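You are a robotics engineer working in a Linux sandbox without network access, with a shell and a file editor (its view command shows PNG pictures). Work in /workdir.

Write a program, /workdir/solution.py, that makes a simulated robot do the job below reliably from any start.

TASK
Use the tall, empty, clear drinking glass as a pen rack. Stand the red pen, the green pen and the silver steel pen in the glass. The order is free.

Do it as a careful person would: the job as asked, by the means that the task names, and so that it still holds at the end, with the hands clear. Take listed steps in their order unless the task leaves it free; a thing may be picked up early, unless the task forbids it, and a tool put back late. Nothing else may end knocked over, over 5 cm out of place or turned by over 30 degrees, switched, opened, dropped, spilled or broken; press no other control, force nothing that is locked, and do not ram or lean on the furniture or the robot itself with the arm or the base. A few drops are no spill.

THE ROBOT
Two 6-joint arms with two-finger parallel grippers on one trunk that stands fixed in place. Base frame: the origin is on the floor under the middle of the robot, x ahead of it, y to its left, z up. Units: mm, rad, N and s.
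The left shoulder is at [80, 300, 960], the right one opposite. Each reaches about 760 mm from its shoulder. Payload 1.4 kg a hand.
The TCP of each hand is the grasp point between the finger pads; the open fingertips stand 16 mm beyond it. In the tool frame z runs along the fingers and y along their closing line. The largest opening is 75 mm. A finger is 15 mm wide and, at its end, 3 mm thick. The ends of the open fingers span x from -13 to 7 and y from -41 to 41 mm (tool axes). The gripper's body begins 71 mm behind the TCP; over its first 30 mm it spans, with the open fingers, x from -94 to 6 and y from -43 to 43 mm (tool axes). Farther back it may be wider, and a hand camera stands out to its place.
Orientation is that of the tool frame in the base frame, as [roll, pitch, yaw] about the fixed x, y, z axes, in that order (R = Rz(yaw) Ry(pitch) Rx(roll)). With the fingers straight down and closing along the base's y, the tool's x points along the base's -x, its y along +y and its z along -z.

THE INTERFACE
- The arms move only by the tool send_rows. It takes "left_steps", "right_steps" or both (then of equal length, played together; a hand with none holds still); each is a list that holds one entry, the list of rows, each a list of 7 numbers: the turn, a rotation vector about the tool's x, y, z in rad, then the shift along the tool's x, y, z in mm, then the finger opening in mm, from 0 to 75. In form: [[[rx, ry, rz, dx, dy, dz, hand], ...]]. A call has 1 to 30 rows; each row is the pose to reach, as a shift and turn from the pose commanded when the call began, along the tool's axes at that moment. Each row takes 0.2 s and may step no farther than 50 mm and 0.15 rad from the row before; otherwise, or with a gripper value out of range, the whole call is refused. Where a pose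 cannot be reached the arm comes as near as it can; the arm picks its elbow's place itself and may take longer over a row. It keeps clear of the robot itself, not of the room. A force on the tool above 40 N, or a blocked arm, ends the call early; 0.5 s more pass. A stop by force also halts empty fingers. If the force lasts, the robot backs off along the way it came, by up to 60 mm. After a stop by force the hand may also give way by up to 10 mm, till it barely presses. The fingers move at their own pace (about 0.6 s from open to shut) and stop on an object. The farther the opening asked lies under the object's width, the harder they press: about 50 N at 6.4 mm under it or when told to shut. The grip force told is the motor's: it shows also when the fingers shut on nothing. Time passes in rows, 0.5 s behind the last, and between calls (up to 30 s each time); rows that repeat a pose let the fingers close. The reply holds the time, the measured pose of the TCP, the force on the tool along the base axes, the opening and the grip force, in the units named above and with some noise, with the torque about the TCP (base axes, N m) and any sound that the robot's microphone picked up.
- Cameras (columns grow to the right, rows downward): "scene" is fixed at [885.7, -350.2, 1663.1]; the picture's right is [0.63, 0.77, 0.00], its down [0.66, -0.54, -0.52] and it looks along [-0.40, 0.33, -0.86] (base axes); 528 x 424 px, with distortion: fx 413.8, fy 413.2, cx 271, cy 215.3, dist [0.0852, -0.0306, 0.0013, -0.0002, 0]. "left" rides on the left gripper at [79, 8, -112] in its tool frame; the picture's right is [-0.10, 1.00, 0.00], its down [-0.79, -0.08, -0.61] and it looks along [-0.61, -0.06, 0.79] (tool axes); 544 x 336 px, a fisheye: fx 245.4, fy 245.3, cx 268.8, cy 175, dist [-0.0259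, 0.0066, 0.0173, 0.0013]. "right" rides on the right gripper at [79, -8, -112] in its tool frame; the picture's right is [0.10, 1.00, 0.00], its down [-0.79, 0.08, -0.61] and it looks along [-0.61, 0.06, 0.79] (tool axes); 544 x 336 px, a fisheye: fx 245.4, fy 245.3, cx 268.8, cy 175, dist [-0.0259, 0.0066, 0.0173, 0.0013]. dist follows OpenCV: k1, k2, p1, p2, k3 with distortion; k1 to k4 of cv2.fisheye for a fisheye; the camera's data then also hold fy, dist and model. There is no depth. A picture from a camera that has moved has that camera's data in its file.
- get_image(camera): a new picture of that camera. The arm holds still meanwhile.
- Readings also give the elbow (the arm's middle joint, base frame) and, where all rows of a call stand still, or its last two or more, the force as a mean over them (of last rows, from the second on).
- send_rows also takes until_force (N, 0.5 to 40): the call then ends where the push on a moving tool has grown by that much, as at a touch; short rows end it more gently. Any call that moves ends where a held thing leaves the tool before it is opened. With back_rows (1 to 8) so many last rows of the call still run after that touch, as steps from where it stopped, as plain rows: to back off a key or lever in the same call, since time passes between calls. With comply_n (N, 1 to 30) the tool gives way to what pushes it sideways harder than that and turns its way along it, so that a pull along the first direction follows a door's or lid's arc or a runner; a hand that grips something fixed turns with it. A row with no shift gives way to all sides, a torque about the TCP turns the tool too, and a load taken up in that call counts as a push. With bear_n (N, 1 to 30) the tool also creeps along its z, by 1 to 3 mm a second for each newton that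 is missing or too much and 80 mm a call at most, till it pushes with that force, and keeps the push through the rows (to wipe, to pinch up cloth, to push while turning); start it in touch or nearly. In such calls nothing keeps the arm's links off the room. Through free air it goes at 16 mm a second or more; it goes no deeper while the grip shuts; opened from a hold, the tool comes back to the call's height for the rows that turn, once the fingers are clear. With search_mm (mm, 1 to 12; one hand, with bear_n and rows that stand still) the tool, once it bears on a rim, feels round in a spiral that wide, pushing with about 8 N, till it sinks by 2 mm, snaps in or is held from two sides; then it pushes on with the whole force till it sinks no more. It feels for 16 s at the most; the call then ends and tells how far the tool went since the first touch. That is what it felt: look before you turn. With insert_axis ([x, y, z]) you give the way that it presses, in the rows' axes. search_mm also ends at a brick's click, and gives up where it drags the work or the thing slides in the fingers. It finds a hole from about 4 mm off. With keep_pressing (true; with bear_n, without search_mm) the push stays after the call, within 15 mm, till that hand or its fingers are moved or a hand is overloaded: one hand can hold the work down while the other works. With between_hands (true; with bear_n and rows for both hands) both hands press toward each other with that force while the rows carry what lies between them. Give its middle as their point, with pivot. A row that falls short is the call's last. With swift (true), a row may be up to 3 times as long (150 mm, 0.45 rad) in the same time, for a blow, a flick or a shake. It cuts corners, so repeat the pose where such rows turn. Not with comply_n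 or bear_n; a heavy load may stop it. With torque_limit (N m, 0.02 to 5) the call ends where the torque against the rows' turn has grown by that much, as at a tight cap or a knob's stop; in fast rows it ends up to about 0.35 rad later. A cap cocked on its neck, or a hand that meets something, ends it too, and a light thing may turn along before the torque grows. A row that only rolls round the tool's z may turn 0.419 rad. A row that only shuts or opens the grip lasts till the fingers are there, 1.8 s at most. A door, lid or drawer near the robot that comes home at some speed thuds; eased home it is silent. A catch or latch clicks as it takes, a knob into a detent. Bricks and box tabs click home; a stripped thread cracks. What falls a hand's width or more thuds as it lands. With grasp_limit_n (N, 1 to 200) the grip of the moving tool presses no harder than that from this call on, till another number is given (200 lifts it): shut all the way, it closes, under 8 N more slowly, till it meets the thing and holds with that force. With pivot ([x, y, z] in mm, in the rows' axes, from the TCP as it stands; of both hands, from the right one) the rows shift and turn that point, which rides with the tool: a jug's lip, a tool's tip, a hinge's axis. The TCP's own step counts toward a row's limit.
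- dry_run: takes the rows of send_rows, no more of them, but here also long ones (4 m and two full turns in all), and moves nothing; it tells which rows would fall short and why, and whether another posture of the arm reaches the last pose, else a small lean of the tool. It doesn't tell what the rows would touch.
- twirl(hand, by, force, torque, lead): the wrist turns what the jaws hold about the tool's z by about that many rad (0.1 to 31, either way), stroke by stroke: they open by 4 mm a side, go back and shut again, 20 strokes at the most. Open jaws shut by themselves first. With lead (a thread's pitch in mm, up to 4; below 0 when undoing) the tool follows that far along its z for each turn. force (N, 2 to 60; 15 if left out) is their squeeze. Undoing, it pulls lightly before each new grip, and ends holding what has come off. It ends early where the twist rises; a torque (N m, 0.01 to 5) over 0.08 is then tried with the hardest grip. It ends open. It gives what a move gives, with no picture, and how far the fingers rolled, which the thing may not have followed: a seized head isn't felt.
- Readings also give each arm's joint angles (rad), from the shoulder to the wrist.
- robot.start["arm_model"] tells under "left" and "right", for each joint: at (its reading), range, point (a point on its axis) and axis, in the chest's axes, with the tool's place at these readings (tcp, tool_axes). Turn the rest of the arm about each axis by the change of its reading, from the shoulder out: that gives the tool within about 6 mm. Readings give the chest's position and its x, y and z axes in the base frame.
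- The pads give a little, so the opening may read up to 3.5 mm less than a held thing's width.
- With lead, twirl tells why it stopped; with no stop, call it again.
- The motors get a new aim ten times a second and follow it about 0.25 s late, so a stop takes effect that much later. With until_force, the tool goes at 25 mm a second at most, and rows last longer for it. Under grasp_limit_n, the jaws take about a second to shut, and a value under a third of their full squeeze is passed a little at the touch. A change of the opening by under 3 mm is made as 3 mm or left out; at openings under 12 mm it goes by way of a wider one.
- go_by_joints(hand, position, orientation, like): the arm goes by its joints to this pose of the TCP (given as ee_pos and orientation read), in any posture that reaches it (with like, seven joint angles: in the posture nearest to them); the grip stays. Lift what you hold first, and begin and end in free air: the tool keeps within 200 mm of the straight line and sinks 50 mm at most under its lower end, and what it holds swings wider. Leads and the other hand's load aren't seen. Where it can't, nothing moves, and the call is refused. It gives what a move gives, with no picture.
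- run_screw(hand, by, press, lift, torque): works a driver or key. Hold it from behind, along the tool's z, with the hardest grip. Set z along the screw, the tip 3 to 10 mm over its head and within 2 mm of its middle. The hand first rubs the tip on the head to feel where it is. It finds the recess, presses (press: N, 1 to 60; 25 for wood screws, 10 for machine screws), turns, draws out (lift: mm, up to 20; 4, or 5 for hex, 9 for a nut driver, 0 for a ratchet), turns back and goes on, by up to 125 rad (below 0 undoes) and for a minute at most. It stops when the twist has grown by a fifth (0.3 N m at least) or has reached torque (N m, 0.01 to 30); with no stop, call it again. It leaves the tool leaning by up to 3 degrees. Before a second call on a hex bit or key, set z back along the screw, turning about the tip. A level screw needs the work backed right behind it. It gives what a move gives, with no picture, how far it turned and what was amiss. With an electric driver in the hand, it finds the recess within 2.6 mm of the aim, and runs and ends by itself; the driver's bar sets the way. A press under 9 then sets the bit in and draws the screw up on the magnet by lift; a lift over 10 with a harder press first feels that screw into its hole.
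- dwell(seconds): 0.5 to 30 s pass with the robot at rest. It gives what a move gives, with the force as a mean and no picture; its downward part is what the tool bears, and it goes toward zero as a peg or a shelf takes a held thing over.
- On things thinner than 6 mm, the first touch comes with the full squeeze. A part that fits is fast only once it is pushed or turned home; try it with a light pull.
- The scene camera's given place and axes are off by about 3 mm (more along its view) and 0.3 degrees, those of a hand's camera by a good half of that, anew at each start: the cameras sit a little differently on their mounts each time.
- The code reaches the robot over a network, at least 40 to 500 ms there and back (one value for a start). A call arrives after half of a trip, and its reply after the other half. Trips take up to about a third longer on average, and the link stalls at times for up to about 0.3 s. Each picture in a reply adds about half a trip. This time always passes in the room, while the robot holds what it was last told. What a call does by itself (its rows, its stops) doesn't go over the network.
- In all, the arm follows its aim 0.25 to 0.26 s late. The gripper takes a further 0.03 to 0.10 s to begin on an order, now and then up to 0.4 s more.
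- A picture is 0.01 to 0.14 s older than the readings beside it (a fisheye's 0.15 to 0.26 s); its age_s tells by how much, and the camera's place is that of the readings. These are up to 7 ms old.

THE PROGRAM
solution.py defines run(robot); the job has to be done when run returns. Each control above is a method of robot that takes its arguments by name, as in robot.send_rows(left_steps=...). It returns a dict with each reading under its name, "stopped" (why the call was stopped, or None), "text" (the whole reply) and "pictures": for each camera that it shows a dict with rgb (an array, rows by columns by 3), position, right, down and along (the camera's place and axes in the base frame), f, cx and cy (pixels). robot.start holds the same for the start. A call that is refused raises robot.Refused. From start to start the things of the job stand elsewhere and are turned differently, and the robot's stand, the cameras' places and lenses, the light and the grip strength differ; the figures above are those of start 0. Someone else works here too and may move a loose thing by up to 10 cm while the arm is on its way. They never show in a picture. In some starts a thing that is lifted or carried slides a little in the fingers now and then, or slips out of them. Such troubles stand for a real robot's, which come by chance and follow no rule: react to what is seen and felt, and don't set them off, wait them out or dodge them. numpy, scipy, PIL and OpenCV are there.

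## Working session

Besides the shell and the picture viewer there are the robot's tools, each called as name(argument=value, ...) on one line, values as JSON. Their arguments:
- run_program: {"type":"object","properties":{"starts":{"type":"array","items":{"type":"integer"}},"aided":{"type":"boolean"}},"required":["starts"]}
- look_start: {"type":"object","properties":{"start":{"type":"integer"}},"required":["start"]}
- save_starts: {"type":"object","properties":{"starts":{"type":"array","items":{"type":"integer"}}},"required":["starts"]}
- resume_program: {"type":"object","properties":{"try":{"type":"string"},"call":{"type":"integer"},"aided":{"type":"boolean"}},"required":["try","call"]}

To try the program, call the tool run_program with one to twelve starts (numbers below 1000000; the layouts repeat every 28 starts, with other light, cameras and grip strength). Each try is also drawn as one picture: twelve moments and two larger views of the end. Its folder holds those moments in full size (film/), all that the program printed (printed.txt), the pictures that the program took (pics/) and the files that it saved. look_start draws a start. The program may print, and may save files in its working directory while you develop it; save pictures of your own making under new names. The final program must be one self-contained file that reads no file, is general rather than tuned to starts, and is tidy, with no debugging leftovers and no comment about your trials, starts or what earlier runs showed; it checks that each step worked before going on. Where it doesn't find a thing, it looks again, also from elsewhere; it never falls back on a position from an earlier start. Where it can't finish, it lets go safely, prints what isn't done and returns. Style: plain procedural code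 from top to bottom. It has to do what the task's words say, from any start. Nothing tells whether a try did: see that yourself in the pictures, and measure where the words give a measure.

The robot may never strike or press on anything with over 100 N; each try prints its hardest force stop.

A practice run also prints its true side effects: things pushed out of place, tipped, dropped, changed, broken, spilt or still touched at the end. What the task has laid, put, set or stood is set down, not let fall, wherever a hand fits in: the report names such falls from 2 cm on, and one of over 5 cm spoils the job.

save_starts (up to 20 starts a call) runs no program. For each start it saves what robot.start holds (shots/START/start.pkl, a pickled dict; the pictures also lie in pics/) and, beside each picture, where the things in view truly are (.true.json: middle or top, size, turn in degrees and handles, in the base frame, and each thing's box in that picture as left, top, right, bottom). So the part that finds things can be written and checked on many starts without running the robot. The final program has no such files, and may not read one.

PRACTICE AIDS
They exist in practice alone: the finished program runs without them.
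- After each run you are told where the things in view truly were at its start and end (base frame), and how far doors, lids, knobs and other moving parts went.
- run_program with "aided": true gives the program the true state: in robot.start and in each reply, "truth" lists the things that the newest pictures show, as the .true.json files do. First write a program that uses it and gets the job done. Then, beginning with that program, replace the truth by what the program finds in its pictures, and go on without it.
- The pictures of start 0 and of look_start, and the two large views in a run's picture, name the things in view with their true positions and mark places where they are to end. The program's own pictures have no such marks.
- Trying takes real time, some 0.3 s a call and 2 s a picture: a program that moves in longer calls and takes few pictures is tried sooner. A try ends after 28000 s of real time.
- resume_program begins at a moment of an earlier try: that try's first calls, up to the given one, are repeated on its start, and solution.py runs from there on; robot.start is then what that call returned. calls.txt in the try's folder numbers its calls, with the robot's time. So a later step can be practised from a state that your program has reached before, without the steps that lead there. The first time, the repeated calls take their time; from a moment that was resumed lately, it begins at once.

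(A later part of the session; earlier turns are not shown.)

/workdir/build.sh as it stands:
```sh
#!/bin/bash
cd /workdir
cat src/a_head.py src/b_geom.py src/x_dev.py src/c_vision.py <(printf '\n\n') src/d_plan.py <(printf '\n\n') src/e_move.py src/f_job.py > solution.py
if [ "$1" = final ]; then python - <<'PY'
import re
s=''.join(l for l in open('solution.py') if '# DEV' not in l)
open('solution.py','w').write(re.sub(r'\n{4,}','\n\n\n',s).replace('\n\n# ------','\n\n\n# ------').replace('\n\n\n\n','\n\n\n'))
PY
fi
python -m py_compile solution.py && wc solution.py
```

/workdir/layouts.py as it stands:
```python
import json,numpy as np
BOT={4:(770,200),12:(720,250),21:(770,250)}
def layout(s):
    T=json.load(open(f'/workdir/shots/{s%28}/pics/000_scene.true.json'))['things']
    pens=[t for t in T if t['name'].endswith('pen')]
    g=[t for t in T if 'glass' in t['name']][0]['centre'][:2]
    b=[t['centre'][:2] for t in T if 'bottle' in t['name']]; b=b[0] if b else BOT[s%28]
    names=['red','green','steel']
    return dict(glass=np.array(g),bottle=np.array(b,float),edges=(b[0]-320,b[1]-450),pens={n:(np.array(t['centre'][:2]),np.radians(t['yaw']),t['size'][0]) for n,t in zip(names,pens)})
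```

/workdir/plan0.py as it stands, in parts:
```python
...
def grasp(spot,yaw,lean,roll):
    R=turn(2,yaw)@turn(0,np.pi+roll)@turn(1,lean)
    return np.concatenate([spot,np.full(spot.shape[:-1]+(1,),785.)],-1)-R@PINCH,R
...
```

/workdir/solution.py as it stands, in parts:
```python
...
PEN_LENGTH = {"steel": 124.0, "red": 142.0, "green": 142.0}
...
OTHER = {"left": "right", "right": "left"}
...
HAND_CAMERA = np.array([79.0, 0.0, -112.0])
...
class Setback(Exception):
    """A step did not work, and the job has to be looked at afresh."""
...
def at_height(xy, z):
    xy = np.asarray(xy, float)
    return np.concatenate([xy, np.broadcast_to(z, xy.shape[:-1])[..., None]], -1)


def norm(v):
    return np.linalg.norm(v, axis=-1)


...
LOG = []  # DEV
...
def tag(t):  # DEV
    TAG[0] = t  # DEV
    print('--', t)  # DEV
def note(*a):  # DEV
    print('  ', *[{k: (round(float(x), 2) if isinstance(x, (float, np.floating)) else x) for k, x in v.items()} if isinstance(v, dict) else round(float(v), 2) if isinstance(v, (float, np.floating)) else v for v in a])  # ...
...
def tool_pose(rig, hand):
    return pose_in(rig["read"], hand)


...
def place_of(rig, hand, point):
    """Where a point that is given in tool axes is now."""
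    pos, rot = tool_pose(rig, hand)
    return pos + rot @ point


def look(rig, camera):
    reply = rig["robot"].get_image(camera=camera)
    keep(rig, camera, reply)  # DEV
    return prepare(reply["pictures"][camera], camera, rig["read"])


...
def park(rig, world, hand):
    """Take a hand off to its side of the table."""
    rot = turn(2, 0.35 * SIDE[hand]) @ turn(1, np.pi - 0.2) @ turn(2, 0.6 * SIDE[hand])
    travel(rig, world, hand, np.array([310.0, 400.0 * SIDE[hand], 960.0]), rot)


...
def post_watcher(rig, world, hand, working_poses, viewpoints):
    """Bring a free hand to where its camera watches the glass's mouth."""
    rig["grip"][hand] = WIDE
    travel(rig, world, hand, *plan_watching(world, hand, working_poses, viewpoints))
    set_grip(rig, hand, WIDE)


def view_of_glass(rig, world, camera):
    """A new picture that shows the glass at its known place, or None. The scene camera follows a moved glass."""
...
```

View /workdir/tmp/m1.png

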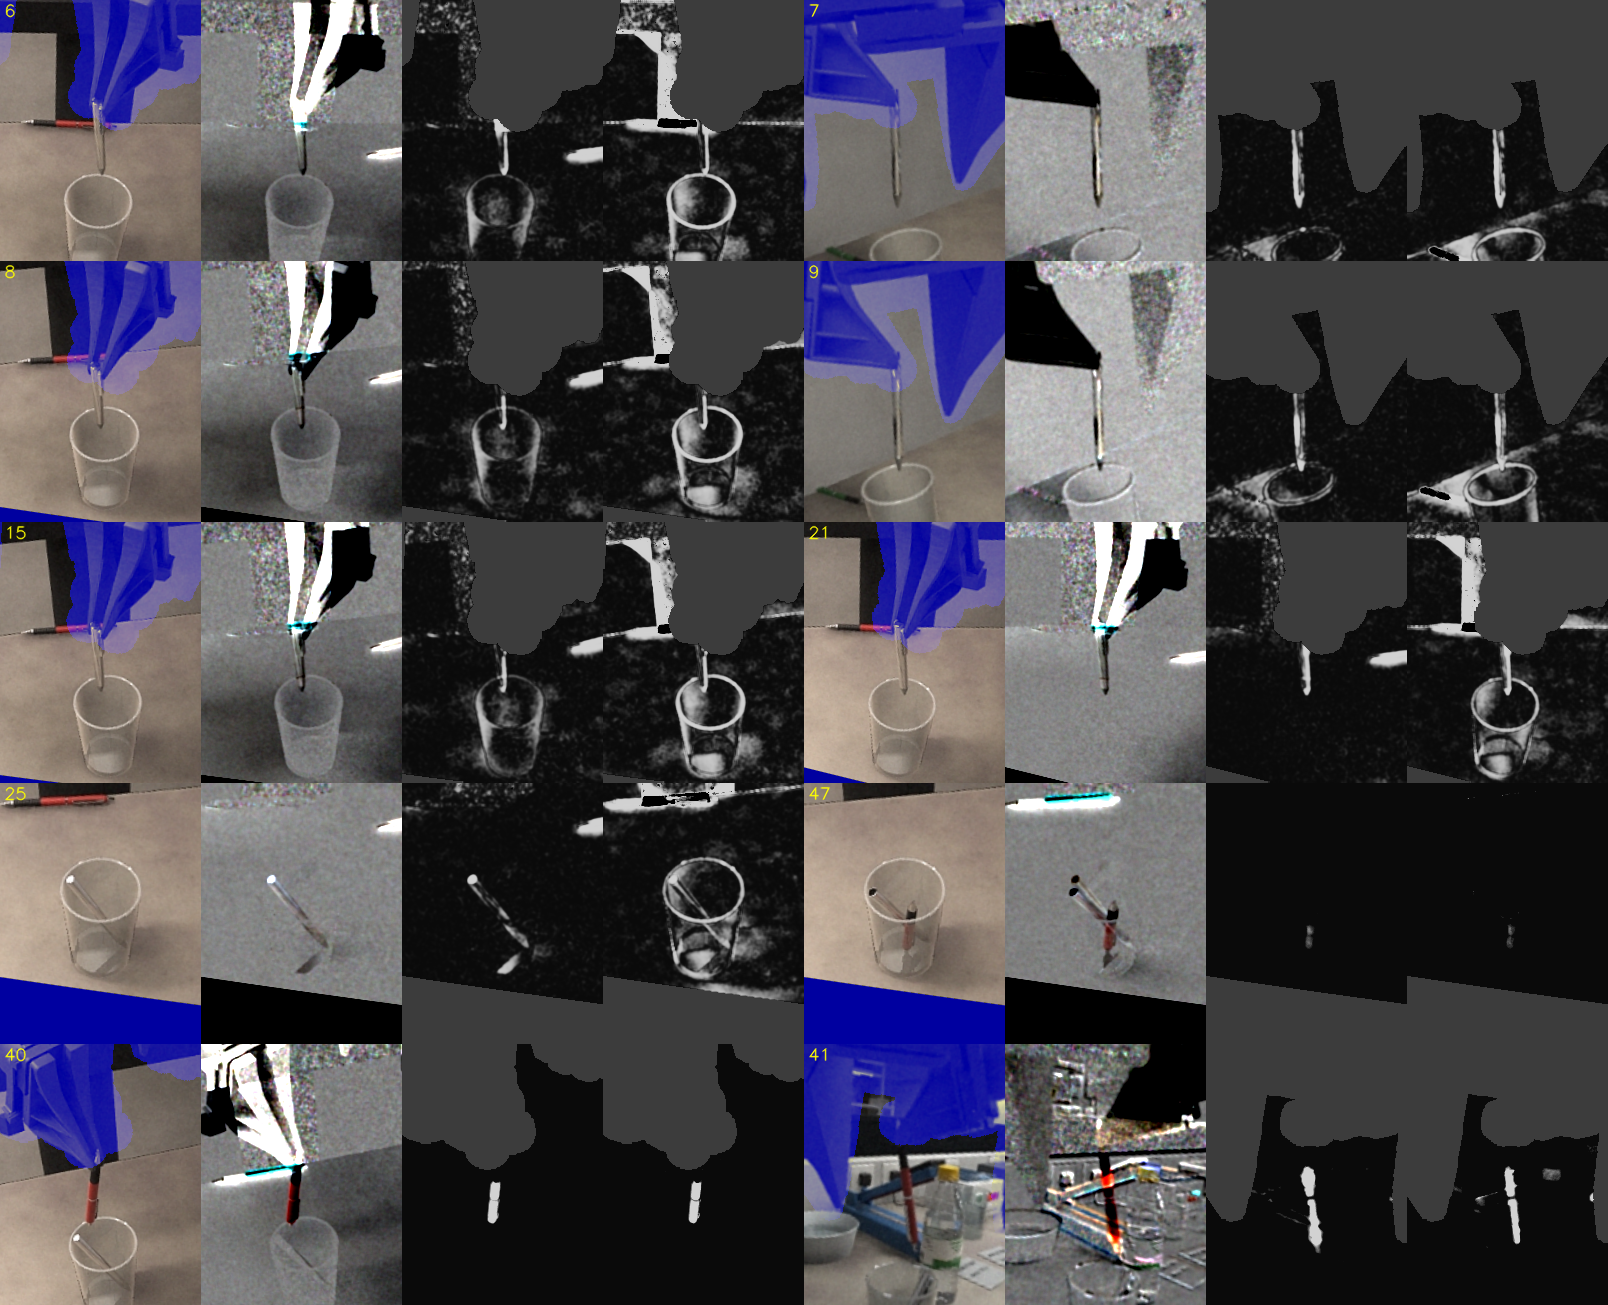

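```bash
cd /workdir; cat > src/t_collect.py <<'EOF'


def truth_of(name):
    T = LOG[-1]['truth']
    g = [np.array(t['centre']) for t in T if 'glass' in t['name']]
    p = [np.array(t['centre']) for t in T if t['name'].endswith('pen') and t['centre'][2] > 900]
    return (g[0] if g else None), (p[0] if p else None)

COUNT = [0]
def measure_pen(rig, world, grasp, tip, down, before):
    hand, watcher = grasp["hand"], OTHER[grasp["hand"]]
    glass = world['glass']
    view_of_glass(rig, world, 'scene'); g1, p1 = truth_of(grasp['name'])
    if norm(world["glass"] - glass) > 20:
        raise Setback("the glass has been moved")
    look(rig, watcher); g, p = truth_of(grasp['name'])
    g = g if g is not None else g1; p = p if p is not None else p1
    new = p + down * PEN_LENGTH[grasp['name']] / 2 - at_height(g[:2] - world['glass'], 0)
    note('true offset', new - tip)
    return new, down


def confirm(rig, world, grasp, before):
    park(rig, world, grasp["hand"])
    tag('confirm ' + grasp['name'])
    look(rig, OTHER[grasp['hand']]); look(rig, 'scene')
    world["confirmed"].add(grasp['name'])


_centre = centre_pen
def centre_pen(rig, world, grasp, entry, before):
    out = _centre(rig, world, grasp, entry, before)
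    if grasp['name'] != 'red':
        hand, watcher = grasp["hand"], OTHER[grasp["hand"]]
        tag('second ' + grasp['name'])
        post_watcher(rig, world, watcher, [tool_pose(rig, hand)], [place_of(rig, watcher, HAND_CAMERA)])
        look(rig, watcher)
    look(rig, grasp['hand'])
    return out
EOF
./build.sh; cat src/t_collect.py >> solution.py; python - <<'EOF'
import pickle,numpy as np
L=pickle.load(open('/workdir/runs/010_start2/log.pkl','rb'))
for i in (1,7,9,36,41): print(i,L[i]['cam']['position'],np.round(L[i]['cam']['along'],4),L[i]['read']['clock'])
print(L[40]['truth'][0])
import sys; sys.path.insert(0,'/workdir')
from layouts import layout
for s in range(28,56):
    d=pickle.load(open(f'/workdir/shots/{s}/start.pkl','rb')); v=d['pictures']['scene']['position']-np.r_[layout(s)['glass'],895]
    print(s,round(np.degrees(np.arctan2(v[1],v[0]))),round(np.degrees(np.arctan2(v[2],np.hypot(*v[:2])))),layout(s)['glass'],end=' | ')
EOF
```

```text
 1200  7779 58512 solution.py
1 [ 471.6  311.2 1058.6] [ 0.3575 -0.9219 -0.149 ] 12.7
7 [ 472.4  310.1 1058.6] [ 0.3548 -0.9232 -0.1477] 51.5
9 [ 472.4  310.1 1058.5] [ 0.3547 -0.9233 -0.1477] 53.7
36 [ 357.1 -179.4 1065.5] [ 0.6779  0.7172 -0.1616] 179.0
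41 [ 358.3 -178.5 1066. ] [ 0.6774  0.7183 -0.1586] 207.9
{'name': 'pen', 'centre': [600.0, 46.0, 995.0], 'size': [142.0, 12.0, 10.0], 'yaw': -28.0, 'tilt': 83, 'foot_top_z': [924.0, 1066.0]}
28 -42 76 [ 778. -168.] | 29 -84 47 [702. 122.] | 30 -47 67 [591.  42.] | 31 132 52 [605.  -7.] | 32 -103 50 [773.  58.] | 33 -83 53 [699. -48.] | 34 -71 51 [672. -82.] | 35 -103 62 [691. -23.] | 36 -67 63 [754. -45.] | 37 -8 67 [634. -33.] | 38 -26 42 [667.  16.] | 39 -49 45 [654.  79.] | 40 -130 50 [628.  88.] | 41 -66 35 [592. 106.] | 42 57 53 [582.  51.] | 43 -81 49 [649. -13.] | 44 -30 54 [603. -60.] | 45 0 48 [679. -91.] | 46 3 66 [711. -10.] | 47 -59 59 [728. 104.] | 48 132 52 [710.  32.] | 49 68 52 [775. 114.] | 50 -40 53 [672. -37.] | 51 -55 52 [706. -42.] | 52 -33 60 [561. 143.] | 53 -128 52 [624.  63.] | 54 59 43 [715. -20.] | 55 -59 62 [702.  37.] | 
```

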